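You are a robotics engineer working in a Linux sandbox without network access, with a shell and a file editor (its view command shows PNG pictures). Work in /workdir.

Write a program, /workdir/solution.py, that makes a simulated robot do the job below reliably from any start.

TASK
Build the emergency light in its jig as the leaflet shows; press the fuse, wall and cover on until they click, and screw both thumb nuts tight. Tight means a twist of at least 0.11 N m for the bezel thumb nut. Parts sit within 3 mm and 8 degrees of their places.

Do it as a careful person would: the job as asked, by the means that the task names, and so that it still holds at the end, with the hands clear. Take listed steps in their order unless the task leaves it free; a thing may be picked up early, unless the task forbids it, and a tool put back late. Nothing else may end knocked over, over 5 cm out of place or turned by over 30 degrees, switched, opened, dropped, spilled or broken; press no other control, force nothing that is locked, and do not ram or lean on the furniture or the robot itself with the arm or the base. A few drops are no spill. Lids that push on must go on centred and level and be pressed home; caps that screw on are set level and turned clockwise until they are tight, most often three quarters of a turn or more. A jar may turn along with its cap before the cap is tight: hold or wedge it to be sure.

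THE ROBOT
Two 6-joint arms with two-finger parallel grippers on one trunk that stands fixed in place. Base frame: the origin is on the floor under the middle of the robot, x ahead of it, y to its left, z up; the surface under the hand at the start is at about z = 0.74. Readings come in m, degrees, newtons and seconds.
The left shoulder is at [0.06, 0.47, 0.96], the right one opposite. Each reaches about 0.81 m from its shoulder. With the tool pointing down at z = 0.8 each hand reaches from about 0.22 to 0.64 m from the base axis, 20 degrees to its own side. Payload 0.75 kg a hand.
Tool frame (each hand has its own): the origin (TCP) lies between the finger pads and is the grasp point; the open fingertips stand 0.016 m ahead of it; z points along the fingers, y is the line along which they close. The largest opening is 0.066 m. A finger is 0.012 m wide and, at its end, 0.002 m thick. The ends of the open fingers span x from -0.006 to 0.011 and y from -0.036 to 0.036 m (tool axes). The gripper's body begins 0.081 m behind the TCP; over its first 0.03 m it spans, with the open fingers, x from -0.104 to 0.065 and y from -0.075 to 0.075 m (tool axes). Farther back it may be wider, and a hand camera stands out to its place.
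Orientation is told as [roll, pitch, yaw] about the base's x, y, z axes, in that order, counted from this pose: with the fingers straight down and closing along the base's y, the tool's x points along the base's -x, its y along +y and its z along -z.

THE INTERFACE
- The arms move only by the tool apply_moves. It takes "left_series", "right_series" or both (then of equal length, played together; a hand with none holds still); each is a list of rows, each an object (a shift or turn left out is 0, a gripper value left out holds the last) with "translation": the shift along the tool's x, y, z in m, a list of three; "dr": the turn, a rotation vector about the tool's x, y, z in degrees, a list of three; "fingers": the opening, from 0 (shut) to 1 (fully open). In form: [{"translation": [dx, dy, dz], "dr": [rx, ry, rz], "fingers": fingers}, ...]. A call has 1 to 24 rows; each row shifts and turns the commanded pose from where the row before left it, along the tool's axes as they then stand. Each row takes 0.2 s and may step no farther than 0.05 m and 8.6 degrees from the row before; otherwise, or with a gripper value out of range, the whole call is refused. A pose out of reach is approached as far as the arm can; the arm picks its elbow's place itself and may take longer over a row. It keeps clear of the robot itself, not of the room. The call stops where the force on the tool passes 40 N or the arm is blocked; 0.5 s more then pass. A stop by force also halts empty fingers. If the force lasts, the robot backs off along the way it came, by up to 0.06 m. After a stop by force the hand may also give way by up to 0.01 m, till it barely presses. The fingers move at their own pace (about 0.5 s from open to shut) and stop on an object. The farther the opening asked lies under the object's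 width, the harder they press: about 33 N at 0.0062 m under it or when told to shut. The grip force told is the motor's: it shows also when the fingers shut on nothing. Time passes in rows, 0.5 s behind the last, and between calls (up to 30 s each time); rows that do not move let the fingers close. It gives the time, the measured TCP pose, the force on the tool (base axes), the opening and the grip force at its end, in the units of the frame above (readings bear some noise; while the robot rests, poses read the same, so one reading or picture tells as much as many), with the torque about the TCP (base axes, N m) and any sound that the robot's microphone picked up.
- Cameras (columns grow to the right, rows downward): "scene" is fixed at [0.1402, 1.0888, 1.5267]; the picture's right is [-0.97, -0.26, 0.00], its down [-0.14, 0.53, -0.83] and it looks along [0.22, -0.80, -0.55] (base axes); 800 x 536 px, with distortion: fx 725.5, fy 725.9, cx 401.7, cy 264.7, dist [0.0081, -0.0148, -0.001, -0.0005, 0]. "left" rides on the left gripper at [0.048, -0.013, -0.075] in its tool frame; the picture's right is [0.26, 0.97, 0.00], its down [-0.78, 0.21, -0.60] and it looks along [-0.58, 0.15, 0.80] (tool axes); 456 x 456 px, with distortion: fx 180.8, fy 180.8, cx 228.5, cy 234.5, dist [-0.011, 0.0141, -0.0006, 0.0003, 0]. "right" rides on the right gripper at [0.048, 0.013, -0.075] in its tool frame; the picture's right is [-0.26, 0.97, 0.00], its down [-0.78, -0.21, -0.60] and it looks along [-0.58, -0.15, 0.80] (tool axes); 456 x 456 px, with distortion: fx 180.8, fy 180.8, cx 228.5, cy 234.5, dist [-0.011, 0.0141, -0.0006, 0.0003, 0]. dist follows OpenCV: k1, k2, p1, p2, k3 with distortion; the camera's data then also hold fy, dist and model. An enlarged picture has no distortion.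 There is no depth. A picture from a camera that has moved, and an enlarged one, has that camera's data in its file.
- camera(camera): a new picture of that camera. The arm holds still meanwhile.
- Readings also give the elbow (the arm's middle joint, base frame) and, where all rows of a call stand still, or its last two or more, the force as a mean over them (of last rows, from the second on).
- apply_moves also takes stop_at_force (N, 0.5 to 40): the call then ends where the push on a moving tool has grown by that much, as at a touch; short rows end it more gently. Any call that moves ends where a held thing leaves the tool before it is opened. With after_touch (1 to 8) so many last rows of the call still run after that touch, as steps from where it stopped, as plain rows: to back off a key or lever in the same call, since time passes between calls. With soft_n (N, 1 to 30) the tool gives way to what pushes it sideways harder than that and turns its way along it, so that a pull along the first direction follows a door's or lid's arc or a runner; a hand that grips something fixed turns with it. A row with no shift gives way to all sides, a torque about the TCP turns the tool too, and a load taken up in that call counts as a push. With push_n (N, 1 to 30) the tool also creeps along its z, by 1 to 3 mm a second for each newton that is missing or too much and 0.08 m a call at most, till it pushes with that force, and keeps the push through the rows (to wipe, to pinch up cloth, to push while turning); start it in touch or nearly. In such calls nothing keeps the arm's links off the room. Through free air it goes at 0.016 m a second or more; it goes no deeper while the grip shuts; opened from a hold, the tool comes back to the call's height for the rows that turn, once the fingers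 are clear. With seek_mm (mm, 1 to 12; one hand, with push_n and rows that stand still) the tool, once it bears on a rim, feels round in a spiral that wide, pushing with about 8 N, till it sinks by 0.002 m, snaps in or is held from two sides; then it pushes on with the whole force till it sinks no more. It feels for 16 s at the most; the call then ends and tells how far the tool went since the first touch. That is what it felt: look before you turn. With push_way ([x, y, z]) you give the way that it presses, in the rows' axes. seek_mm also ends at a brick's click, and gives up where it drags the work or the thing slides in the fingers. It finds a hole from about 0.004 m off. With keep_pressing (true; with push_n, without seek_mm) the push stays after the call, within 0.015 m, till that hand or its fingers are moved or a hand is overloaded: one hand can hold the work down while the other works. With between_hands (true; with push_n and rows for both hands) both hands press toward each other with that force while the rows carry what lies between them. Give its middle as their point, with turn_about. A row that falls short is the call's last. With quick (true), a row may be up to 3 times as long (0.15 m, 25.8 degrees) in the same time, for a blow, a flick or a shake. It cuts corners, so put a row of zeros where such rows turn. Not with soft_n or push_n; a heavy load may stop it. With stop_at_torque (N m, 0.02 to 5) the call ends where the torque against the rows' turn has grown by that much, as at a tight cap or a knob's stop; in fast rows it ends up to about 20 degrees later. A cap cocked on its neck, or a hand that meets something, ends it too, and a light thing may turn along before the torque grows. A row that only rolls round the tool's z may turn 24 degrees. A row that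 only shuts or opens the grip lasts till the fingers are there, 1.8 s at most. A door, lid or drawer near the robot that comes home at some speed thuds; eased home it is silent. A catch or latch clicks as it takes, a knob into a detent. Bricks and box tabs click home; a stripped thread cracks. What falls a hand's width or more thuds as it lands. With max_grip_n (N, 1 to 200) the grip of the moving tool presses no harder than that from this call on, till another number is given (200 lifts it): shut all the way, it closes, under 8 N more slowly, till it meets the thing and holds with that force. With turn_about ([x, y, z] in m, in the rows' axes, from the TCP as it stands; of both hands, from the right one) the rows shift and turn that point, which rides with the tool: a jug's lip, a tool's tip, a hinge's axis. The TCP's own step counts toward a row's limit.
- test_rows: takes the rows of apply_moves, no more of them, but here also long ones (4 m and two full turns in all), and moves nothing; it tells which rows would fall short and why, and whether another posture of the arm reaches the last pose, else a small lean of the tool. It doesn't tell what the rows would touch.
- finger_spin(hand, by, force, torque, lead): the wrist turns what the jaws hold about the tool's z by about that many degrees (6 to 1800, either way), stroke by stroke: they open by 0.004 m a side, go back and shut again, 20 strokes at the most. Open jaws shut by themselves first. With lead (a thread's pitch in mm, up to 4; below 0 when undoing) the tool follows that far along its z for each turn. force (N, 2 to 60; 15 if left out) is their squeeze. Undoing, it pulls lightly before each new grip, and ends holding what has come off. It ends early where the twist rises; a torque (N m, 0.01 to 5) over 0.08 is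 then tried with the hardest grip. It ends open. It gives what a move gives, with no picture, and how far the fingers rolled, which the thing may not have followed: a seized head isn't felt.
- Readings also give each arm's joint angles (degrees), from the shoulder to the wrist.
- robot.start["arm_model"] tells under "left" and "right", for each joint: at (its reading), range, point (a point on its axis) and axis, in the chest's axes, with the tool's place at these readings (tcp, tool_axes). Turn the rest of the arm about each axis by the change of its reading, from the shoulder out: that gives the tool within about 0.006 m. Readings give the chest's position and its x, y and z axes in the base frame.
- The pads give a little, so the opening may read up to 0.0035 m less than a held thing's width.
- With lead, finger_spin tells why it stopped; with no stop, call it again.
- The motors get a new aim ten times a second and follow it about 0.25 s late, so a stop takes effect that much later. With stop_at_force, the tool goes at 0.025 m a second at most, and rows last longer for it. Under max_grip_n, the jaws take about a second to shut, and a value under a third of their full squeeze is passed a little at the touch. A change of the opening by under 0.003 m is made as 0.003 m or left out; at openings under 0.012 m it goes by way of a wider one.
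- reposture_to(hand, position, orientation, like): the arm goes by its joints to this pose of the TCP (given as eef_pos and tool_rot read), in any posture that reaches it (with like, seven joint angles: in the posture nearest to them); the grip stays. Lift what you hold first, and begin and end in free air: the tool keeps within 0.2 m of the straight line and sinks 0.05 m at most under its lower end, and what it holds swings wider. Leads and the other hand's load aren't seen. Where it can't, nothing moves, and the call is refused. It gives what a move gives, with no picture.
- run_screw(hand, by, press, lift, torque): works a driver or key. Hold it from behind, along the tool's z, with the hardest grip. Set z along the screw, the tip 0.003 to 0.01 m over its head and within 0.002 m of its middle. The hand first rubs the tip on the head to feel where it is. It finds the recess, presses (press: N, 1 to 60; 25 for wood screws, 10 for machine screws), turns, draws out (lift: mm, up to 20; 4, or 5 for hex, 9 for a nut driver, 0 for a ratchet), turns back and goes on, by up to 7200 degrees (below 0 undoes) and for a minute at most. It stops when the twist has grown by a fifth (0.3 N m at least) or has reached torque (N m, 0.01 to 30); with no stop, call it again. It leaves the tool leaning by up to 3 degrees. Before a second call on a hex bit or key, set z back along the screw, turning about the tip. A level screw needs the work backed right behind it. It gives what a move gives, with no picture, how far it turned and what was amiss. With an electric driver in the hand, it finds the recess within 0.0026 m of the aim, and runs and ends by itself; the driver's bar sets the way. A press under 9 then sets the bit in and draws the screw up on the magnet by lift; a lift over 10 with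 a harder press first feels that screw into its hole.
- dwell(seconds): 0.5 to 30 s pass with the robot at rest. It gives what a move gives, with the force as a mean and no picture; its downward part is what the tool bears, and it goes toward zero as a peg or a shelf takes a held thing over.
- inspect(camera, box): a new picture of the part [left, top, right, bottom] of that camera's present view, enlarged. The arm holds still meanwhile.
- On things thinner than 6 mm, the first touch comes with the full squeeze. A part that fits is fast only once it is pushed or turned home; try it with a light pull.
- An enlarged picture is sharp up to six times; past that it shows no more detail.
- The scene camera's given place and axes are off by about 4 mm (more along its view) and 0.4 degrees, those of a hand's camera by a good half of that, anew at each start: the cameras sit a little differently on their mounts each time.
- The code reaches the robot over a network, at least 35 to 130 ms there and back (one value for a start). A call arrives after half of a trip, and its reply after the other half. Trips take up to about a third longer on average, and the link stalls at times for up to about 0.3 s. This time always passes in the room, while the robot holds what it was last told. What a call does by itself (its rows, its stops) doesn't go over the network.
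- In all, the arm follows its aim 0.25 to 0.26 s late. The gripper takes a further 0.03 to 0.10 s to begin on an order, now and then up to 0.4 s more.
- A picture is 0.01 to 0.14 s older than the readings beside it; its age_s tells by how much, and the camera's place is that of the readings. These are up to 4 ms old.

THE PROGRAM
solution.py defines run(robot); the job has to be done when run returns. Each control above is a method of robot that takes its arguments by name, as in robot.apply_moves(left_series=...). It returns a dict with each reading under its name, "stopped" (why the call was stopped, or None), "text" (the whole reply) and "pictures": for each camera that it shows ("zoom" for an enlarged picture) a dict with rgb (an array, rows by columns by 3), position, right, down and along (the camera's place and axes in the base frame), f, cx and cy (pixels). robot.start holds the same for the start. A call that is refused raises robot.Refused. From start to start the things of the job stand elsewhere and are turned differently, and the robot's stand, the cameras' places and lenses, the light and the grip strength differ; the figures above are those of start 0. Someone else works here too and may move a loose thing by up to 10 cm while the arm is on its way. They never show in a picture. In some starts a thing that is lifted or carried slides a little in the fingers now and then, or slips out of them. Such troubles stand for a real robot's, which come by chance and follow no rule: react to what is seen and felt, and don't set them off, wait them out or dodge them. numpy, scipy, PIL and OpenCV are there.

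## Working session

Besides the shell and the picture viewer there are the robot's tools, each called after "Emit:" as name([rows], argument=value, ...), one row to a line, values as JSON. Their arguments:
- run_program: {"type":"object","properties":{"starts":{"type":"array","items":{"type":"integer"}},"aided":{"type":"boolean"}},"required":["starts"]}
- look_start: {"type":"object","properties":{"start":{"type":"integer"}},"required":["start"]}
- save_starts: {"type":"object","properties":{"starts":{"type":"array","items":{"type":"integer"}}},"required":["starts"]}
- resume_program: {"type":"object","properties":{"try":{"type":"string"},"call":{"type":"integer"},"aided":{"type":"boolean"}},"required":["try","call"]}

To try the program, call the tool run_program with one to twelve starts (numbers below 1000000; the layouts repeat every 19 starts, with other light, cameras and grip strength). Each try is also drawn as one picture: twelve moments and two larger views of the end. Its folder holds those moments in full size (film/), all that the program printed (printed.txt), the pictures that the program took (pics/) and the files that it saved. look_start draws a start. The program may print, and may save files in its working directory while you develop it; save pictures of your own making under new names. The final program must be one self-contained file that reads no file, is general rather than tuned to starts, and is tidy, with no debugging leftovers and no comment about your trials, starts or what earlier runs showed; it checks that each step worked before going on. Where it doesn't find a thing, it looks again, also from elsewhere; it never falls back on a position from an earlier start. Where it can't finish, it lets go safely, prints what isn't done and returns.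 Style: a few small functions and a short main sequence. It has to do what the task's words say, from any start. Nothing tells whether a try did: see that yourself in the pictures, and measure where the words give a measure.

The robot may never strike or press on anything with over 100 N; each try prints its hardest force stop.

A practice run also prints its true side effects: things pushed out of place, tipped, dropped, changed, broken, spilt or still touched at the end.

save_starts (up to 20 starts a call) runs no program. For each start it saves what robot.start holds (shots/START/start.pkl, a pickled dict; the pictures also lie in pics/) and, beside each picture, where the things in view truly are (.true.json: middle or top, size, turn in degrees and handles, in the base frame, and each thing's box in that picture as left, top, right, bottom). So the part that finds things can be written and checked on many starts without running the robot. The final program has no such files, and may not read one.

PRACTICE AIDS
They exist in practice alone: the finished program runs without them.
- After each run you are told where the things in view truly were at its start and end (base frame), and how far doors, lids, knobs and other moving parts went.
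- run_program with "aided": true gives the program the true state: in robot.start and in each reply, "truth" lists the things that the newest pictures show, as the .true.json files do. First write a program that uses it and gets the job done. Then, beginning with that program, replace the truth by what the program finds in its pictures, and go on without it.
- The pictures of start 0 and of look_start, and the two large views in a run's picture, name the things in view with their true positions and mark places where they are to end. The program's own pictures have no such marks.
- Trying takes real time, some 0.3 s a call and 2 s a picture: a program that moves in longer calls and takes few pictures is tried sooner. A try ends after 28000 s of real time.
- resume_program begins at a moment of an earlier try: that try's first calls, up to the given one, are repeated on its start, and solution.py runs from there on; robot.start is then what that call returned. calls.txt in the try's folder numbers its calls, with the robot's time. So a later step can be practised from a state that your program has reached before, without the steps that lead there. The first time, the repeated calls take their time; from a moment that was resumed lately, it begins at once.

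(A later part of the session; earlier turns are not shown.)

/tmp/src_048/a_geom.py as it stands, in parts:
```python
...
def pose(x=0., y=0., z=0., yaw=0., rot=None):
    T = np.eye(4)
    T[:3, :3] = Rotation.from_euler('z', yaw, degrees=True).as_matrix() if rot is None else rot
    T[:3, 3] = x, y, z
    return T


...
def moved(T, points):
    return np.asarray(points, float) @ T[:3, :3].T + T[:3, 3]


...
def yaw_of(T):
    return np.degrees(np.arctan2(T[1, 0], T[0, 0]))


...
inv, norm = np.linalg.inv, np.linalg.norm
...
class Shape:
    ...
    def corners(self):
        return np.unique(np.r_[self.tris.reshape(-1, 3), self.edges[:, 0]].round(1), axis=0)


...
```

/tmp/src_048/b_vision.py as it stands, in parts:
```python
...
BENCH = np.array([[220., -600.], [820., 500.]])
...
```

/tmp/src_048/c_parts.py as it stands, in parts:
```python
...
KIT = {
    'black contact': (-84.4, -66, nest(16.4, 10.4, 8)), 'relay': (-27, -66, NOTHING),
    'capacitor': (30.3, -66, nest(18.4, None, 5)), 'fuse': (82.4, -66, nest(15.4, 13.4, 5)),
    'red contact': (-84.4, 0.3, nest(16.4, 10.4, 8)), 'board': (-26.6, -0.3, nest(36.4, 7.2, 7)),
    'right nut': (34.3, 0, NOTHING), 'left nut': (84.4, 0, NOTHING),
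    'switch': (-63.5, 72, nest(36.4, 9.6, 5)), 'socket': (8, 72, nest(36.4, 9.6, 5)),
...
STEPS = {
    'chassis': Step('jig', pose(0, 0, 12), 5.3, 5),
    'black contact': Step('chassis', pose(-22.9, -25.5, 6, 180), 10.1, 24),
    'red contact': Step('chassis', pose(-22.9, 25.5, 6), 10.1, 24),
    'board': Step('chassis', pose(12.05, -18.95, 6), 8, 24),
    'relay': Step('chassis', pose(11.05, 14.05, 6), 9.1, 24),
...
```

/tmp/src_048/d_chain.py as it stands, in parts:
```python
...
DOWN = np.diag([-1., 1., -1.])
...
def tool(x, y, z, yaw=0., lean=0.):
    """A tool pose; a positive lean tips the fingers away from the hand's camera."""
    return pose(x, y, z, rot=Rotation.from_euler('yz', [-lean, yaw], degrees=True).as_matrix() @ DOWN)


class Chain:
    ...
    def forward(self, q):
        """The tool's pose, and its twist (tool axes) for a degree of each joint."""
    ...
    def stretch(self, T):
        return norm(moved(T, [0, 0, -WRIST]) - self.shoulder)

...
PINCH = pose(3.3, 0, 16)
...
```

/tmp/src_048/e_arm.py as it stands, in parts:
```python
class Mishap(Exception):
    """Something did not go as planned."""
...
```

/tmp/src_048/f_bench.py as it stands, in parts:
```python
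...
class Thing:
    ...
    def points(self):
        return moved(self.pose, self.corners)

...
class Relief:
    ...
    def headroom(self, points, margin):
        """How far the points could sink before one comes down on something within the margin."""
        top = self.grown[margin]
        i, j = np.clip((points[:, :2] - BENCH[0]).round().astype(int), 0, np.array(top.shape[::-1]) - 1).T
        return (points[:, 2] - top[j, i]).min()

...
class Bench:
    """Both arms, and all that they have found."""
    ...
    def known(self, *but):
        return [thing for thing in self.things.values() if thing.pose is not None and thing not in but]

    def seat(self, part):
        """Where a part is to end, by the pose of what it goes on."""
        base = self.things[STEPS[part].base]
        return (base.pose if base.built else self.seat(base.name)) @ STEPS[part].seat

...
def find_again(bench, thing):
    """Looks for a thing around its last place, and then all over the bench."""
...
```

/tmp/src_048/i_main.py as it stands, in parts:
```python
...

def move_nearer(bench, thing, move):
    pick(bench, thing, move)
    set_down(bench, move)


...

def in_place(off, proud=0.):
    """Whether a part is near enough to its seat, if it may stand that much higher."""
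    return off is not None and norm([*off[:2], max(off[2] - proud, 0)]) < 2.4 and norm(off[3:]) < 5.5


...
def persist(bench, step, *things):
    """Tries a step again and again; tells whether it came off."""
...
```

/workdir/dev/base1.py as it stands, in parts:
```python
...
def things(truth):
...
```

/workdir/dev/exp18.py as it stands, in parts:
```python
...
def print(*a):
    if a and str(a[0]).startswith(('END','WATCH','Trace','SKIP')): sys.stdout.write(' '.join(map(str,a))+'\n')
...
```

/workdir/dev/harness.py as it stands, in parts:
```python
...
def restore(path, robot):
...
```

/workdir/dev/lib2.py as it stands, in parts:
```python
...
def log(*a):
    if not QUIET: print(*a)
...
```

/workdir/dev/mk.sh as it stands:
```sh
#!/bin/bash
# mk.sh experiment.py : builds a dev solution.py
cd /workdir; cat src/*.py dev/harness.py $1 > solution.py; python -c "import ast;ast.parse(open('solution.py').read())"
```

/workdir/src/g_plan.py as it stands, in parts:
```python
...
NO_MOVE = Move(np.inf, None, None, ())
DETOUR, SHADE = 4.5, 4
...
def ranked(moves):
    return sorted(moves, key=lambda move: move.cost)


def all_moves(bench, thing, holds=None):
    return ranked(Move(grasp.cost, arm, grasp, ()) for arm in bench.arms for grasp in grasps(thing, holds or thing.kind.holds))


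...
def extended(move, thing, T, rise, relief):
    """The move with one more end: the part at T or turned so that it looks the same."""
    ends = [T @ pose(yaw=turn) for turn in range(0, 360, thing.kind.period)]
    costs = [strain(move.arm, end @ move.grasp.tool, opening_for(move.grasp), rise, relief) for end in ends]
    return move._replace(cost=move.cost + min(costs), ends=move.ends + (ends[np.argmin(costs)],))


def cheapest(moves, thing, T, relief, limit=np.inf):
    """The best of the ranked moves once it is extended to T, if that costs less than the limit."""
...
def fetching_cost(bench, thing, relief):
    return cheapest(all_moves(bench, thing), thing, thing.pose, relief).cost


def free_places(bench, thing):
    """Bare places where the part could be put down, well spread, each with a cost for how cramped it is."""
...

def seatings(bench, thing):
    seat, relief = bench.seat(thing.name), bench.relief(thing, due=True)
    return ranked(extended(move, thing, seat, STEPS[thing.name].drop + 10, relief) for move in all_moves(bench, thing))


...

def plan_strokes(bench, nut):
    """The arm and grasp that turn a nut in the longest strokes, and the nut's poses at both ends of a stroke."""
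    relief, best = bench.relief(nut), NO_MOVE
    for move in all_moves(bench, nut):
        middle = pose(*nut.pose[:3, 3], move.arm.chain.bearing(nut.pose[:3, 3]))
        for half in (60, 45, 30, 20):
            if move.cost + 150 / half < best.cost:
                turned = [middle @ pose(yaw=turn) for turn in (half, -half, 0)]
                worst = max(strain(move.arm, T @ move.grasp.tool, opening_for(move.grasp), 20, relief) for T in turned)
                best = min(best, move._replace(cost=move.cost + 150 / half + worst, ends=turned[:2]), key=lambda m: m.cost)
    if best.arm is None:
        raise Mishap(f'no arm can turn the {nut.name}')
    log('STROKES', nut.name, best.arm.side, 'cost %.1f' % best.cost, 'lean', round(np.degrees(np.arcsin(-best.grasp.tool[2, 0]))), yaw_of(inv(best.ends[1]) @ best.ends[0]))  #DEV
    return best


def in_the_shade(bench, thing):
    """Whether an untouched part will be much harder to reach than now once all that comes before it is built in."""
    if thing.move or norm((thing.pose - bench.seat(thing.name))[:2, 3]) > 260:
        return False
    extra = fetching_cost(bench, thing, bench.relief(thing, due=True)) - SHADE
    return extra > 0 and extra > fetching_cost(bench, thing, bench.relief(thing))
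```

View /workdir/runs/048_start72/film.png

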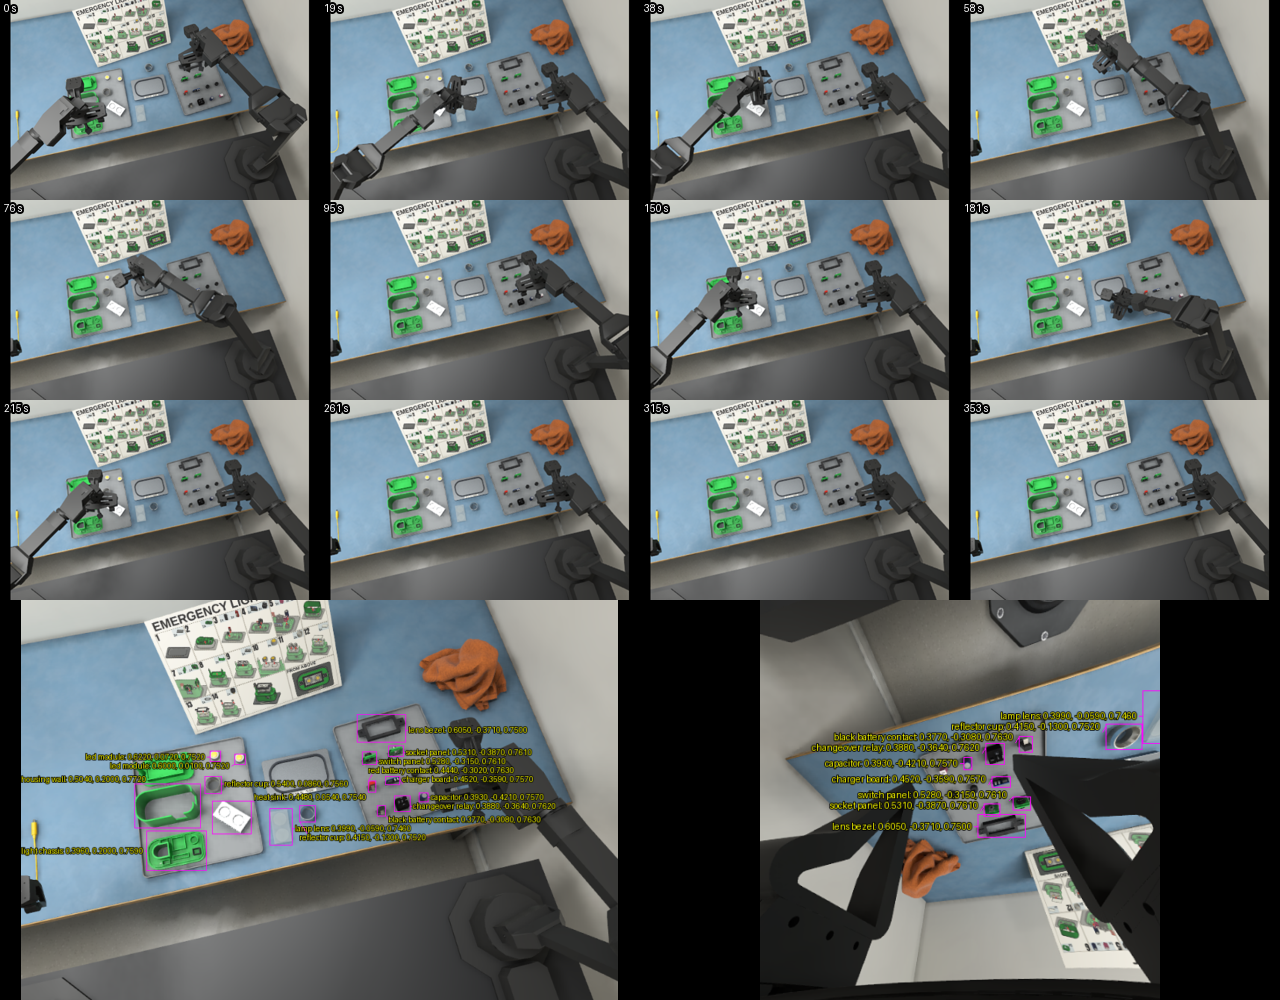

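```bash
cd /workdir && sed -n '/^class Survey/,$p' src/b_vision.py; cat dev/lib2.py; ls runs | awk -F_ '{print $2}' | sort | uniq -c | sort -k2 | awk '{printf "%s ", $2}'; echo; ls -d runs/*start34 runs/*start15 runs/*start53 2>/dev/null; grep -h PLAN runs/0*start34/log.txt | cut -c1-170 | head -40
```

```text
class Survey:
    """The edges in some views, laid out as seen from above."""

    def __init__(self, views, area=BENCH):
        self.views, self.area, self.sheets = views, area, [self.flatten(view) for view in views]

    @staticmethod
    def flatten(view, cell=0.6):
        eye = view.camera[:3, 3]
        rays = np.c_[(rect(*view.size) + view.size / 2 - view.centre) / view.f, np.ones(4)] @ view.camera[:3, :3].T
        corners = eye[:2] + rays[:, :2] * (eye[2] - TABLE) / np.maximum(-rays[:, 2:], 0.7)
        low = corners.min(0)
        size = tuple(((corners.max(0) - low) / cell).astype(int))
        K = np.array([[view.f, 0, view.centre[0]], [0, view.f, view.centre[1]], [0, 0, 1]])
        warp = K @ (inv(view.camera) @ pose(*low, TABLE))[:3, [0, 1, 3]] * [cell, cell, 1]
        free = np.zeros(view.rgb.shape[:2], np.uint8)
        free[3:-3, 3:-3] = 1
        for tri in view.fingers.tris[view.fingers.tris[..., 2].min(1) > 2]:
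            cv2.fillConvexPoly(free, view.pixels(tri).astype(np.int32), 0)
        tone, free = (cv2.warpPerspective(a, warp, size, flags=cv2.WARP_INVERSE_MAP | cv2.INTER_LINEAR)
                      for a in (view.tone, cv2.erode(free, np.ones((7, 7)))))
        return np.dstack([grain(tone, free > 0), np.ones_like(free)]) * free[..., None], low, cell, eye

    def erase(self, corners, rim=7, bare=False):
        """Takes the edges of a thing out, so that no other is seen in them; its place counts as unseen or as bare."""
        for sheet, low, fine, eye in self.sheets:
            P = corners[corners[:, 2] < eye[2] - 60]
            shadow = eye[:2] + (P[:, :2] - eye[:2]) * (eye[2] - TABLE) / (eye[2] - P[:, 2:])
            hull = cv2.convexHull(((shadow - low) / fine).astype(np.int32))
            cv2.fillConvexPoly(sheet, hull, (0, 0, int(bare)))
            cv2.polylines(sheet, [hull], True, (0, 0, int(bare)), int(rim / fine))

    def layer(self, z, cell):
        """The mean edge directions at height z, and how many views show each place; rows run along y."""
        total = 0
        for sheet, low, fine, eye in self.sheets:
            gain = (eye[2] - TABLE) / (eye[2] - z)
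            warp = np.c_[np.eye(2) * gain, eye[:2] + (self.area[0] - eye[:2]) * gain - low] / fine
            total = total + cv2.warpAffine(sheet, warp, tuple(np.ptp(self.area, axis=0).astype(int)),
                                           flags=cv2.WARP_INVERSE_MAP | cv2.INTER_LINEAR)
        mean = cv2.GaussianBlur(total[..., :2] / np.maximum(total[..., 2:], 1), (0, 0), 0.6 * cell)
        return np.ascontiguousarray(mean[::cell, ::cell]), total[::cell, ::cell, 2]

    def room(self):
        """For each square millimetre, how far the nearest edge or unseen place is."""
        edges, shown = self.layer(TABLE + 4, 1)
        bare = (norm(cv2.GaussianBlur(edges, (0, 0), 1.5), axis=2) < 0.2) & (shown > 0.5)
        return cv2.distanceTransform(np.pad(bare[1:-1, 1:-1], 1).astype(np.uint8), cv2.DIST_L2, 3)

    def search(self, shape, yaws, count, fine=False):
        """The poses at which the shape's level edges are met best on all its sides; yaws is the range to try."""
        above = View({'rgb': np.zeros((456, 456, 3)), 'f': 380, 'cx': 228, 'cy': 228}, pose(0, 0, 400, rot=DOWN))
        P, way = edge_points(above, shape, inv(above.camera))
        level = np.flatnonzero((abs(way[:, 2]) < 0.1) & (P[:, 2] < 100))
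        radius = norm(P[level, :2], axis=1).max()
        cell = 3 if radius > 60 and not fine else 2 if radius > 30 else 1
        level = level[np.linspace(0, len(level) - 1, 200 if fine else 70).astype(int)]
        heights = 2 + 2 * np.round(P[level, 2] / 2)
        pad = int(radius / cell) + 2
        layers = {z: np.pad(self.layer(TABLE + z, cell)[0], ((pad, pad), (pad, pad), (0, 0))) for z in set(heights)}
        rows, columns = np.array(layers[heights[0]].shape[:2]) - 2 * pad
        P, way, lengthwise = P[level], way[level], abs(way[level, 0]) > abs(way[level, 1])
        _, sides, counts = np.unique(2 * lengthwise + (np.where(lengthwise, P[:, 1], P[:, 0]) > 0), False, True, True)
        best, turn = np.full((rows, columns), -1, np.float32), np.zeros((rows, columns))
        for yaw in np.arange(*yaws, np.clip(np.degrees(1.5 * cell / radius), 1.5, 15)):
            spots = np.round(moved(pose(yaw=yaw), P)[:, :2] / cell).astype(int) + pad
            met = np.zeros((len(counts), rows, columns, 2), np.float32)
            for (i, j), z, side, wanted in zip(spots, heights, sides, -doubled(moved(pose(yaw=yaw), way))):
                met[side] += cv2.multiply(layers[z][j:j + rows, i:i + columns], (*(wanted / counts[side]).tolist(), 0, 0))
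            met = met[..., 0] + met[..., 1]
            score = 0.7 * met.min(0) + 0.3 * met.mean(0)
            turn[score > best] = yaw
            best = np.maximum(best, score)
        found = []
        for _ in range(count):
            j, i = np.unravel_index(best.argmax(), best.shape)
            found.append((best[j, i], pose(*(self.area[0] + (i * cell, j * cell)), TABLE + 2, turn[j, i])))
            cv2.circle(best, (int(i), int(j)), max(pad // 2, 12 // cell), -1, -1)
        return found
import os,glob
os.makedirs('/tmp/w',exist_ok=True);os.chdir('/tmp/w')
for f in sorted(glob.glob('/workdir/src/*.py')): exec(compile(open(f).read(),f,'exec'))
exec(open('/workdir/dev/harness.py').read())
exec('\n'.join(open('/workdir/dev/lib.py').read().split('\n')[2:]))
QUIET=False
def log(*a):
    if not QUIET: print(*a)
def record(*a): pass
def checkpoint(*a): pass
def fitpic(run,k,size=300,gamma=.7,dots=True):
    d=pickle.load(open(glob.glob(f'/workdir/runs/{run}/fits/%04d.pkl'%k)[0],'rb'));im=(255*(cv2.imdecode(d['jpg'],1)/255.)**gamma).astype(np.uint8)
    s=size/456;im=cv2.resize(im,(size,size),interpolation=cv2.INTER_AREA if s<1 else cv2.INTER_CUBIC)
    if dots:
        for u in (d['uv']+.5)*s-.5: cv2.circle(im,(int(u[0]*16),int(u[1]*16)),9,(255,0,255),-1,cv2.LINE_AA,4)
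    cv2.putText(im,'%d %s %.2f'%(k,d['name'],d['match']),(3,12),0,.42,(255,255,0));return im
def loadfit(path):
    d=pickle.load(open(path,'rb'))
    v=View(dict(rgb=cv2.imdecode(d['jpg'],1),f=d['f'],cx=d['centre'][0],cy=d['centre'][1]),d['camera'])
    return v,d
def fits_named(pred,runs='034_*'):
    out=[]
    for r in sorted(glob.glob('/workdir/runs/'+runs)):
        for l in open(r+'/log.txt'):
            if 'fit#' in l:
                k=int(l.split('fit#')[1].split()[0]); name=l.split('fit#')[1].split(' ',1)[1].split(' m=')[0]; m=float(l.split(' m=')[1].split()[0]); n=int(l[1:].split()[0])
                if pred(name,m,n): out.append((r.split('/')[-1],k,name,m,n,r+'/fits/%04d.pkl'%k))
    return out
start0 start1 start10 start11 start12 start13 start14 start15 start16 start17 start18 start19 start2 start21 start23 start24 start27 start28 start29 start3 start31 start32 start34 start35 start37 start39 start4 start41 start42 start44 start45 start46 start47 start49 start5 start50 start52 start54 start55 start57 start58 start59 start6 start60 start61 start62 start63 start64 start65 start66 start67 start68 start69 start7 start70 start71 start72 start73 start74 start75 start8 start80 start83 start84 start86 start9 
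runs/004_start15
runs/007_start15
runs/014_start15
runs/034_start34
[110 183] PLAN chassis left cost 5.5 direct inf lean 40 grasp [-17.     0.    21.71] 0 to [ 364. -176.  742.] -90 stretch [362, 580] room [[8, 8], [8, 8]]
[131 214] PLAN chassis right cost 1.0 direct 1.0 lean 10 grasp [-28.15   0.    18.37] 90 to [ 519.68 -136.22  752.  ] -91 stretch [422, 560] room [[8, 8], [8, 8]]
[155 250] PLAN black contact right cost 1.7 direct 1.7 lean 5 grasp [ 0.    0.   28.94] 0 to [ 495.2  -113.64  758.16] 90 stretch [361, 555] room [[8, 8], [8, 8]]
[182 295] PLAN red contact right cost 1.5 direct 1.5 lean 15 grasp [ 0.    0.   28.29] 90 to [ 545.62 -113.08  757.51] -90 stretch [369, 564] room [[8, 8], [4, 8]]
[207 334] PLAN board right cost 1.8 direct 1.8 lean 10 grasp [-7.   -2.2  14.87] 180 to [ 501.4  -148.55  758.26] -90 stretch [395, 530] room [[8, 8], [4, 8]]
[231 375] PLAN relay right cost 1.9 direct 1.9 lean 10 grasp [ 0.    0.   12.87] 180 to [ 534.04 -146.82  757.79] -90 stretch [332, 556] room [[8, 8], [4, 8]]
[258 420] PLAN fuse right cost 1.1 direct 1.1 lean 10 grasp [ 0.    0.   13.87] 90 to [ 504.54 -185.5   758.47] -91 stretch [296, 501] room [[8, 8], [4, 8]]
[284 463] PLAN capacitor right cost 1.1 direct 1.1 lean 10 grasp [ 0.    0.   13.87] 0 to [ 533.98 -185.04  758.02] 59 stretch [295, 526] room [[8, 8], [4, 8]]
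[316 522] PLAN wall left cost 4.7 direct inf lean 40 grasp [  0.   -36.8   41.21] 0 to [ 364. -176.  742.] -90 stretch [433, 576] room [[8, 8], [8, 8]]
[335 552] PLAN wall right cost 1.0 direct 1.0 lean 10 grasp [  0.   -36.8   38.87] 180 to [ 520.22 -136.08  758.2 ] -91 stretch [375, 523] room [[8, 8], [8, 8]]
[378 618] PLAN socket right cost 1.8 direct 1.8 lean 5 grasp [ 0.    0.   24.94] 0 to [ 519.2  -203.1   779.86] -1 stretch [471, 522] room [[8, 8], [4, 8]]
[403 663] PLAN switch right cost 1.7 direct 1.7 lean 5 grasp [ 0.    0.   29.94] 180 to [ 482.96 -164.14  781.04] -91 stretch [478, 518] room [[8, 8], [4, 8]]
[436 723] PLAN cover left cost 18.8 direct 18.8 lean 45 grasp [-56.     0.    38.54] 45 to [ 520.24 -135.6   810.04] -91 stretch [463, 571] room [[8, 8], [8, 8]]
[485 808] PLAN sink right cost 4.9 direct 4.9 lean 15 grasp [-12.     0.     7.29] 0 to [ 520.46 -136.39  825.92] 89 stretch [582, 539] room [[8, 8], [2, 8]]
[517 864] PLAN left led left cost 3.0 direct inf lean 35 grasp [0.   0.   8.87] 0 to [ 340. -116.  742.] -60 stretch [571, 530] room [[8, 8], [8, 8]]
[536 906] PLAN left led right cost 2.2 direct 2.2 lean 10 grasp [0.   0.   6.87] 0 to [ 521.34 -114.92  841.88] 44 stretch [419, 559] room [[8, 8], [2, 8]]
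[564 955] PLAN right led left cost 4.3 direct inf lean 40 grasp [0.   0.   9.21] 0 to [ 340. -140.  742.] -60 stretch [577, 537] room [[8, 8], [8, 8]]
[587 998] PLAN right led right cost 2.2 direct 2.2 lean 10 grasp [0.   0.   6.87] 0 to [ 520.79 -156.49  841.77] 59 stretch [403, 537] room [[8, 8], [2, 8]]
[618 1048] PLAN left cup right cost 11.3 direct 11.3 lean 45 grasp [ 0.    0.   13.54] 0 to [ 521.17 -115.64  841.77] 74 stretch [557, 472] room [[4, 4], [8, 4]]
[654 1100] PLAN right cup right cost 6.4 direct 6.4 lean 45 grasp [ 0.    0.   13.54] 0 to [ 519.92 -156.56  842.05] 74 stretch [583, 453] room [[8, 8], [8, 8]]
[680 1140] PLAN lens right cost 1.2 direct 1.2 lean 15 grasp [0.   0.   6.29] 0 to [ 519.76 -137.32  863.47] 89 stretch [497, 551] room [[8, 8], [8, 8]]
[710 1188] PLAN lens right cost 1.5 direct 1.5 lean 15 grasp [0.   0.   6.29] 0 to [ 520.22 -136.73  862.61] 89 stretch [540, 551] room [[4, 8], [8, 8]]
[733 1218] PLAN bezel right cost 2.0 direct 2.0 lean 15 grasp [0.   0.   3.79] 180 to [ 520.38 -136.74  868.56] -91 stretch [544, 552] room [[8, 8], [4, 8]]
[758 1258] PLAN left nut right cost 1.2 direct 1.2 lean 20 grasp [0.   0.   9.71] 0 to [521.   -81.02 883.97] 44 stretch [341, 549] room [[8, 8], [8, 8]]
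[790 1307] PLAN right nut right cost 0.6 direct 0.6 lean 10 grasp [0.   0.   8.87] 0 to [ 519.76 -192.32  884.16] 28 stretch [361, 524] room [[8, 8], [8, 8]]
```

```bash
cd /workdir && python - <<'EOF'
p='src/g_plan.py'; s=open(p).read()
a=s.index('def seatings('); b=s.index('def plan_strokes')
s=s[:a]+'''def fetchings(bench, thing):
    relief = bench.relief(thing)
    return ranked(extended(move, thing, thing.pose, 20, relief) for move in all_moves(bench, thing))


def seatings(bench, thing):
    seat, relief = bench.seat(thing.name), bench.relief(thing, due=True)
    return ranked(extended(move, thing, seat, STEPS[thing.name].drop + 10, relief) for move in all_moves(bench, thing))


def detour(bench, thing, seating, price=np.inf):
    """The best move to a bare place from where the part can be seated when it is due, if both cost less than the price."""
    now, due, fetching, best = bench.relief(thing), bench.relief(thing, due=True), fetchings(bench, thing), NO_MOVE
    for place, cramped in free_places(bench, thing):
        first = cheapest(fetching, thing, place, now, price - cramped - seating[0].cost)
        second = cheapest(seating, thing, place, due, price - cramped - first.cost) if first.arm else NO_MOVE
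        if second.arm:
            best, price = first, first.cost + second.cost + cramped
    return best


def plan(bench, thing):
    """The next move of the part that is due: straight to its seat, or to a place from where that is easier."""
    seating = seatings(bench, thing)
    direct = cheapest(seating, thing, thing.pose, bench.relief(thing))
    price = direct.cost - DETOUR * (3 if thing.nested else 1)
    best = detour(bench, thing, seating, price) if price > seating[0].cost else NO_MOVE
    best = best if best.arm else direct._replace(ends=direct.ends[::-1])
    if best.arm: log('PLAN', thing.name, best.arm.side, 'cost %.1f' % best.cost, 'direct %.1f' % direct.cost, 'lean', round(np.degrees(np.arcsin(-best.grasp.tool[2, 0]))),  #DEV
        'grasp', (best.grasp.tool @ PINCH)[:3, 3], round(yaw_of(best.grasp.tool @ pose(rot=DOWN))), 'to', best.ends[1][:3, 3], round(yaw_of(best.ends[1])),  #DEV
        'stretch', [round(best.arm.chain.stretch(e @ best.grasp.tool)) for e in best.ends])  #DEV
    return best


def in_front(bench, T):
    """Whether a place is between the jig and the robot, where one arm hands parts over to the other."""
    x, y = (inv(bench.things['jig'].pose) @ T)[:2, 3]
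    return abs(x) < 130 and y < -60


def out_of_the_way(bench, thing):
    """The easiest move to a bare place that is not in front of the jig."""
    relief, fetching, best, price = bench.relief(thing), fetchings(bench, thing), NO_MOVE, np.inf
    for place, cramped in free_places(bench, thing):
        move = NO_MOVE if in_front(bench, place) else cheapest(fetching, thing, place, relief, price - cramped)
        if move.arm:
            best, price = move, move.cost + cramped
    return best


'''+s[b:]
open(p,'w').write(s)

p='src/i_main.py'; s=open(p).read()
a=s.index('def move_nearer'); b=s.index('def in_place')
s=s[:a]+'''def carry(bench, thing, move):
    """Takes a part to another place on the bench; tells whether there was a move to do that by."""
    if move.arm:
        log('CARRY', thing.name, move.arm.side, round(move.cost, 1), thing.pose[:2, 3], move.ends[1][:2, 3])  #DEV
        pick(bench, thing, move)
        set_down(bench, move)
    return move.arm is not None


def at_seat(bench, thing, move):
    return norm((move.ends[1] - bench.seat(thing.name))[:3, 3]) < 15


def make_room(bench, thing):
    """Takes one other part away from the front of the jig; tells whether it could."""
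    others = [other for other in bench.loose() if other is not thing and in_front(bench, other.pose)]
    return any(carry(bench, other, out_of_the_way(bench, other)) for other in others)


def bring_forward(bench):
    """Moves one part that the work would put out of reach; tells whether it did."""
    return any(carry(bench, thing, detour(bench, thing, seatings(bench, thing)))
               for thing in bench.loose() if in_the_shade(bench, thing))


def fetch(bench, thing):
    """Gets a part into the hand that can seat it."""
    for lost in [t for t in bench.things.values() if t.missing]:
        find_again(bench, lost)
    for _ in range(8):
        move = plan(bench, thing)
        if move.arm and at_seat(bench, thing, move):
            if not bring_forward(bench):
                return pick(bench, thing, move)
        elif not carry(bench, thing, move) and not make_room(bench, thing):
            break
    raise Mishap(f'no arm can bring the {thing.name} to its place')


'''+s[b:]
open(p,'w').write(s)

p='src/f_bench.py'; s=open(p).read()
s=s.replace('''    def seat(self, part):
''','''    def loose(self):
        return [thing for thing in self.known() if thing.name in STEPS and not thing.built]

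    def seat(self, part):
''')
open(p,'w').write(s)
EOF
cat > dev/simplan.py <<'EOF'
exec(open('/workdir/dev/lib2.py').read())
QUIET=True
RealSurvey=Survey
def load(run):
    b,_,_=restore('/workdir/runs/%s/ck_after_find_the_parts.pkl'%run,None)
    _,shots,_=restore('/workdir/runs/%s/ck_shots.pkl'%run,None)
    for v,a,q in shots:
        a=b.arms[0 if a.side=='left' else 1]
        v.camera=a.chain.forward(q+a.offsets)[0]@a.mount
    s=RealSurvey([v for v,_,_ in shots])
    for t in b.loose():
        if not t.nested: s.erase(t.points(),bare=True)
    b.bare=(s.room()>0).astype(np.uint8)
    return b
class Survey:
    def __init__(s,views): s.skip=None
    def erase(s,pts,bare=False): s.skip=pts
    def room(s):
        m=B.bare.copy()
        for t in B.loose():
            if s.skip is None or not np.allclose(t.points(),s.skip) if s.skip is not None and t.points().shape==s.skip.shape else True:
                h=cv2.convexHull((t.points()[:,:2]-BENCH[0]).astype(np.int32)); cv2.fillConvexPoly(m,h,0); cv2.polylines(m,[h],True,0,7)
        return cv2.distanceTransform(m,cv2.DIST_L2,3)
Bench.survey=lambda s,a,spots: []
OUT=[]
def pick(bench,thing,move):
    thing.move=move
def set_down(bench,move):
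    t=[t for t in bench.loose() if t.move is move][0]
    OUT.append('%s(%d,%d)>%s(%d,%d)%.0f'%(t.name,*t.pose[:2,3],move.arm.side[0].upper(),*move.ends[1][:2,3],move.cost)); t.pose=move.ends[1]; t.nested=False
def simulate(b):
    global B; B=b; OUT.clear()
    for n in STEPS:
        t=b.things[n]
        try: fetch(b,t)
        except Mishap as e:
            OUT.append('FAIL '+str(e)); return False
        if t.move.cost>7: OUT.append('%s!%.0f'%(n,t.move.cost))
        t.pose,t.built=b.seat(n),True
    return True
def scatter(b,rng):
    j=b.things['jig'].pose[:2,3]
    for n in ('sink','lens','left cup','right cup','left led','right led'):
        t=b.things[n]
        if rng.random()<.3: continue
        home=t.pose
        for _ in range(200):
            t.pose=pose(rng.uniform(285,650),j[1]+rng.uniform(-30,230),741,rng.uniform(0,360))
            lo,hi=t.corners.min(0),t.corners.max(0)
            foot=moved(t.pose,np.mgrid[lo[0]:hi[0]:13j,lo[1]:hi[1]:7j,0:1].reshape(3,-1).T)
            ij=(foot[:,:2]-BENCH[0]).astype(int)
            if foot[:,0].min()>262 and b.bare[ij[:,1],ij[:,0]].all() and b.relief(t).headroom(foot+[0,0,3],8)>0: break
        else: t.pose=home
if __name__=='__main__':
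    for run in sys.argv[1].split(','):
        for seed in ([None] if len(sys.argv)<3 else range(*map(int,sys.argv[2].split(':')))):
            b=load(run); t0=time.time()
            if seed is not None: scatter(b,np.random.default_rng(seed+1000*int(run.split('start')[1])))
            ok=simulate(b)
            print(run,seed,b.things['jig'].pose[:2,3].round(),ok,'%.0fs'%(time.time()-t0),' '.join(OUT),flush=True)
EOF
export OMP_NUM_THREADS=1 OPENBLAS_NUM_THREADS=1
A=048_start72,047_start57,047_start58,047_start59,047_start60,047_start61,047_start62,047_start63,047_start64,047_start65
B=047_start66,047_start67,047_start68,048_start69,048_start70,048_start71,048_start73,048_start74,048_start75
(timeout 560 python dev/simplan.py $A > /tmp/simA.txt 2>&1 &) ; timeout 560 python dev/simplan.py $B > /tmp/simB.txt 2>&1; sleep 15; cat /tmp/simA.txt /tmp/simB.txt
```

```text
048_start72 None [ 521. -135.] True 62s chassis(397,196)>L(358,-176)5 left cup(626,-154)>R(394,100)2 wall(505,195)>L(358,-176)5 cover(613,193)>L(358,-176)7 left led(597,5)>L(346,-146)4 right led(619,66)>L(334,-116)3
047_start57 None [479.  16.] True 55s 
047_start58 None [479.  20.] True 40s 
047_start59 None [424. -30.] True 42s 
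047_start60 None [426.  23.] True 43s 
047_start61 None [424. -28.] True 46s lens(543,24)>L(298,-62)2
047_start62 None [479.  23.] True 34s 
047_start63 None [426. -34.] True 56s 
047_start64 None [468. -34.] True 64s left cup(587,-46)>R(358,-104)3 sink(380,156)>L(472,262)1
047_start66 None [472. -32.] True 48s sink(595,15)>L(298,-86)4
047_start67 None [421.  20.] True 50s right cup(515,23)>L(298,-2)1
047_start68 None [423. -29.] True 54s 
048_start69 None [427. -35.] True 37s 
048_start70 None [479. -80.] True 48s right cup(495,134)>L(376,-2)1
048_start71 None [424.  21.] True 53s 
048_start73 None [ 422. -130.] True 55s lens!8
048_start74 None [475.  18.] True 53s 
048_start75 None [476.  26.] True 55s right cup(584,32)>L(376,-50)3
```

```bash
cd /workdir && cat dev/exp28.py; grep CHECKPOINT runs/048_start72/log.txt; export OMP_NUM_THREADS=1 OPENBLAS_NUM_THREADS=1
(timeout 1500 python dev/simplan.py 048_start72 0:14 > /tmp/simA.txt 2>&1 &) ; (timeout 1500 python dev/simplan.py 047_start65,048_start70,048_start73,048_start74 0:4 > /tmp/simB.txt 2>&1 &); sleep 1
```

```text
LIMIT=600
def dev_run(robot):
    p=np.array(robot.start['left_eef_pos'])*1000
    best=None
    for s in (45,50,52,54):
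        b,_,_=restore('/workdir/runs/043_start%d/ck_held_cover.pkl'%s,None)
        d=norm(np.array(b.arms[0].reply['left_eef_pos'])*1000-p)
        if best is None or d<best[0]: best=d,s
    bench,_,_=restore('/workdir/runs/043_start%d/ck_held_cover.pkl'%best[1],robot)
    T=bench.things
    persist(bench,fit_part,T['cover'])
    if best[1]==45: persist(bench,fit_part,T['sink'])
    persist(bench,clear_away)
[54 80] CHECKPOINT after find the jig call 54
[92 116] CHECKPOINT shots call 92
[92 116] CHECKPOINT after find the parts call 92
```

```bash
cd /workdir && cat > dev/exp29.py <<'EOF'
LIMIT=900
def dev_run(robot):
    bench,_,_=restore('/workdir/runs/048_start72/ck_after_find_the_parts.pkl',robot)
    print(bring_forward(bench))
    print(persist(bench,fit_part,bench.things['chassis']))
    persist(bench,clear_away)
EOF
dev/mk.sh dev/exp29.py
```

```text
(no output)
```

Emit:
resume_program(try="048_start72", call=92, aided=false)

```text
start 72: the program ran to its end; ended at 308 s after 117 calls; force stops 0; side effects: none; picture: runs/049_start72/film.png
truly, at the start (base frame, m): light chassis middle [0.396, 0.2, 0.759], turned -90.0 degrees; heat sink middle [0.448, 0.054, 0.754], turned 46.0 degrees; lamp lens middle [0.399, -0.059, 0.746], turned 177.0 degrees; reflector cup middle [0.54, 0.086, 0.756], turned -90.0 degrees; led module middle [0.622, 0.072, 0.752], turned 25.0 degrees; reflector cup middle [0.63, -0.149, 0.752], turned -74.0 degrees; led module middle [0.6, 0.01, 0.752], turned -122.0 degrees; lens bezel middle [0.605, -0.371, 0.75], turned -85.0 degrees; red battery contact middle [0.444, -0.302, 0.763], turned -85.0 degrees; black battery contact middle [0.377, -0.308, 0.763], turned -85.0 degrees; changeover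 relay middle [0.388, -0.364, 0.762], turned -85.0 degrees; charger board middle [0.452, -0.359, 0.757], turned -85.0 degrees; capacitor middle [0.393, -0.421, 0.757], turned -85.0 degrees; switch panel middle [0.528, -0.315, 0.761], turned -85.0 degrees; socket panel middle [0.531, -0.387, 0.761], turned -85.0 degrees; housing wall middle [0.504, 0.2, 0.772], turned -90.0 degrees
truly, at the end (base frame, m): light chassis middle [0.524, -0.13, 0.767], turned -90.0 degrees; heat sink middle [0.448, 0.054, 0.754], turned 46.0 degrees; lamp lens middle [0.399, -0.059, 0.746], turned 177.0 degrees; reflector cup middle [0.54, 0.086, 0.756], turned -90.0 degrees; led module middle [0.622, 0.072, 0.752], turned 25.0 degrees; reflector cup middle [0.392, 0.095, 0.756], turned -44.0 degrees; led module middle [0.6, 0.01, 0.752], turned -122.0 degrees; lens bezel middle [0.605, -0.371, 0.75], turned -85.0 degrees; red battery contact middle [0.444, -0.302, 0.763], turned -85.0 degrees; black battery contact middle [0.377, -0.308, 0.763], turned -85.0 degrees; changeover relay middle [0.388, -0.364, 0.762], turned -85.0 degrees; charger board middle [0.452, -0.359, 0.757], turned -85.0 degrees; capacitor middle [0.393, -0.421, 0.757], turned -85.0 degrees; switch panel middle [0.528, -0.315, 0.761], turned -85.0 degrees; socket panel middle [0.531, -0.387, 0.761], turned -85.0 degrees; housing wall middle [0.504, 0.2, 0.772], turned -90.0 degrees
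True
True
END calls 209 clock 308.0 real 140 cpu 27
```

```bash
cd /workdir && grep "CARRY\|PLAN\|MISHAP" runs/049_start72/log.txt | cut -c1-180; sleep 420; cat /tmp/simA.txt /tmp/simB.txt
```

```text
[99 130] CARRY left cup right 1.4 [ 626.48 -154.65] [ 412. -134.]
[137 188] CARRY left cup right 1.4 [ 414.45 -131.19] [388.  88.]
[163 228] PLAN chassis left cost 5.2 direct inf lean 40 grasp [-17.     0.    21.71] 0 to [ 358. -176.  742.] -90 stretch [362, 577]
[163 228] CARRY chassis left 5.2 [397.92 196.46] [ 358. -176.]
[181 257] PLAN chassis right cost 1.0 direct 1.0 lean 10 grasp [-28.15   0.    18.37] 90 to [ 520.59 -135.13  752.  ] -91 stretch [417, 561]
048_start72 0 [ 521. -135.] True 59s chassis(397,196)>L(406,100)1 left cup(638,-82)>R(412,-194)4 wall(505,195)>L(406,100)1 cover(613,193)>L(406,100)4 sink(493,48)>L(412,88)1 right led(619,66)>L(334,-116)3
048_start72 1 [ 521. -135.] True 73s chassis(397,196)>L(412,106)1 left cup(626,-154)>R(406,-62)1 lens(648,-99)>R(394,-218)10 wall(505,195)>L(412,136)1 cover(613,193)>L(412,136)4 left led(597,5)>L(358,-146)4 right led(572,40)>L(370,-116)2
048_start72 2 [ 521. -135.] False 41s left led(407,-112)>R(376,22)1 chassis(397,196)>L(364,-110)2 left cup(626,-154)>R(412,-218)2 wall(505,195)>L(364,-110)2 cover(613,193)>L(364,-110)4 left cup(412,-218)>R(394,130)3 FAIL no arm can bring the sink to its place
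048_start72 3 [ 521. -135.] False 7s right cup(395,-88)>L(400,94)1 FAIL no arm can bring the chassis to its place
048_start72 4 [ 521. -135.] False 4s FAIL no arm can bring the chassis to its place
048_start72 5 [ 521. -135.] True 65s left cup(410,-130)>R(388,88)1 chassis(397,196)>L(358,-176)5 left led(605,-119)>R(430,-218)2 wall(505,195)>L(358,-176)5 cover(613,193)>L(358,-176)7 right led(619,66)>L(334,-116)3 right cup(555,33)>L(340,-128)2
048_start72 6 [ 521. -135.] False 8s FAIL no arm can bring the chassis to its place
048_start72 7 [ 521. -135.] False 3s FAIL no arm can bring the chassis to its place
048_start72 8 [ 521. -135.] True 65s right led(372,-164)>R(388,82)2 chassis(397,196)>L(358,-182)6 left cup(623,-93)>R(430,-224)3 wall(505,195)>L(358,-182)5 cover(613,193)>L(358,-182)7 left led(597,5)>L(364,-134)4
048_start72 9 [ 521. -135.] False 12s left led(416,-50)>L(388,82)1 right led(370,-150)>R(376,22)1 FAIL no arm can bring the chassis to its place
048_start72 10 [ 521. -135.] False 58s chassis(397,196)>L(376,-176)4 wall(505,195)>L(412,160)1 cover(613,193)>L(376,-176)6 left led(322,-98)>L(460,226)1 right led(434,-139)>R(388,100)2 FAIL no arm can bring the sink to its place
048_start72 11 [ 521. -135.] False 11s left led(405,-39)>L(388,82)1 right led(354,-164)>R(376,22)1 FAIL no arm can bring the chassis to its place
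048_start72 12 [ 521. -135.] False 7s FAIL no arm can bring the chassis to its place
048_start72 13 [ 521. -135.] False 2s FAIL no arm can bring the chassis to its place
047_start65 0 [523.  20.] True 78s red contact(431,-158)>R(376,-62)1 relay!7 lens(419,226)>L(364,-32)1
047_start65 1 [523.  20.] False 65s red contact(431,-158)>R(388,-74)1 relay!7 right cup(387,74)>L(406,286)1 FAIL no arm can bring the left cup to its place
047_start65 2 [523.  20.] True 56s red contact(431,-158)>R(376,-62)1 relay!7
047_start65 3 [523.  20.] True 72s left led(607,-1)>L(364,-86)6 red contact(431,-158)>R(406,-80)1 relay!7
048_start70 0 [479. -80.] False 51s right led(296,-49)>L(334,280)1 FAIL no arm can bring the sink to its place
048_start70 1 [479. -80.] True 64s sink(638,-34)>R(358,-146)9
048_start70 2 [479. -80.] True 67s left led(572,-97)>R(382,-98)1 lens(633,-11)>R(352,-146)9 left cup!7
048_start70 3 [479. -80.] False 48s left led(389,-58)>L(478,256)1 FAIL no arm can bring the sink to its place
048_start73 0 [ 422. -130.] True 78s lens!8
048_start73 1 [ 422. -130.] True 70s lens(517,-147)>R(298,-164)1
```

```bash
cd /workdir && cat > /tmp/t53.py <<'EOF'
__name__='x'
exec(open('/workdir/dev/simplan.py').read())
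ims=[]
for c in sys.argv[1].split(','):
    run,seed=c.split(':'); b=load(run); scatter(b,np.random.default_rng(int(seed)+1000*int(run.split('start')[1]))); B=b
    im=np.dstack([b.bare*90+30]*3).astype(np.uint8)
    for t in b.known():
        if t.name in('nests','leaflet'): continue
        h=cv2.convexHull((t.points()[:,:2]-BENCH[0]).astype(np.int32)); cv2.polylines(im,[h],True,(0,255,0),1)
    im=np.ascontiguousarray(im.transpose(1,0,2)[::-1,::-1])
    def px(p): return (int(BENCH[1][1]-p[1]),int(BENCH[1][0]-p[0]))
    for t in b.loose():
        if t.name not in KIT: cv2.putText(im,t.name,px(t.pose[:2,3]),0,.35,(0,255,255))
    for pl,cr in free_places(b,b.things['chassis']): cv2.circle(im,px(pl[:2,3]),3,(0,0,255),-1)
    for pl,cr in free_places(b,b.things['sink']): cv2.circle(im,px(pl[:2,3]),2,(255,100,0),-1)
    cv2.putText(im,c,(5,15),0,.5,(255,255,255))
    y0=int(BENCH[1][1]-330); ims.append(im[60:,y0:y0+660])
    print(c,[(n,round(float(fetching_cost(b,b.things[n],b.relief(b.things[n]))),1),round(float(fetching_cost(b,b.things[n],b.relief(b.things[n],due=True))),1)) for n in ('sink','lens','left cup','right cup','left led','right led')])
cv2.imwrite('/tmp/w/sc.png',np.vstack([np.hstack(ims[i:i+2]) for i in range(0,len(ims),2)]))
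print(BENCH)
EOF
export OMP_NUM_THREADS=1 OPENBLAS_NUM_THREADS=1; timeout 300 python /tmp/t53.py 048_start72:4,048_start72:6,048_start72:7,048_start72:13,048_start70:0,047_start65:1
```

```text
048_start72:4 [('sink', 1.0, 1.0), ('lens', 0.3, 0.3), ('left cup', 1.0, inf), ('right cup', 0.7, 0.6), ('left led', 3.8, 3.8), ('right led', 1.3, 1.3)]
048_start72:6 [('sink', 0.8, 0.8), ('lens', 0.6, 0.6), ('left cup', 0.5, 0.4), ('right cup', 0.3, 0.3), ('left led', 1.5, inf), ('right led', 3.2, inf)]
048_start72:7 [('sink', 0.7, 0.4), ('lens', 0.4, 0.4), ('left cup', 1.0, 6.6), ('right cup', 0.8, 0.6), ('left led', 3.0, inf), ('right led', 1.5, 1.3)]
048_start72:13 [('sink', 1.0, 1.0), ('lens', 0.3, 0.6), ('left cup', 1.0, 6.6), ('right cup', 0.7, 0.6), ('left led', 2.9, 2.6), ('right led', 2.9, inf)]
048_start70:0 [('sink', inf, inf), ('lens', 0.5, 0.5), ('left cup', 0.5, 0.5), ('right cup', 0.4, 0.4), ('left led', 1.7, 1.0), ('right led', 0.3, 0.3)]
047_start65:1 [('sink', 0.4, 0.9), ('lens', 0.9, 0.9), ('left cup', inf, inf), ('right cup', 0.3, 0.3), ('left led', 0.3, 0.3), ('right led', 2.1, 3.5)]
[[ 220. -600.]
 [ 820.  500.]]
```

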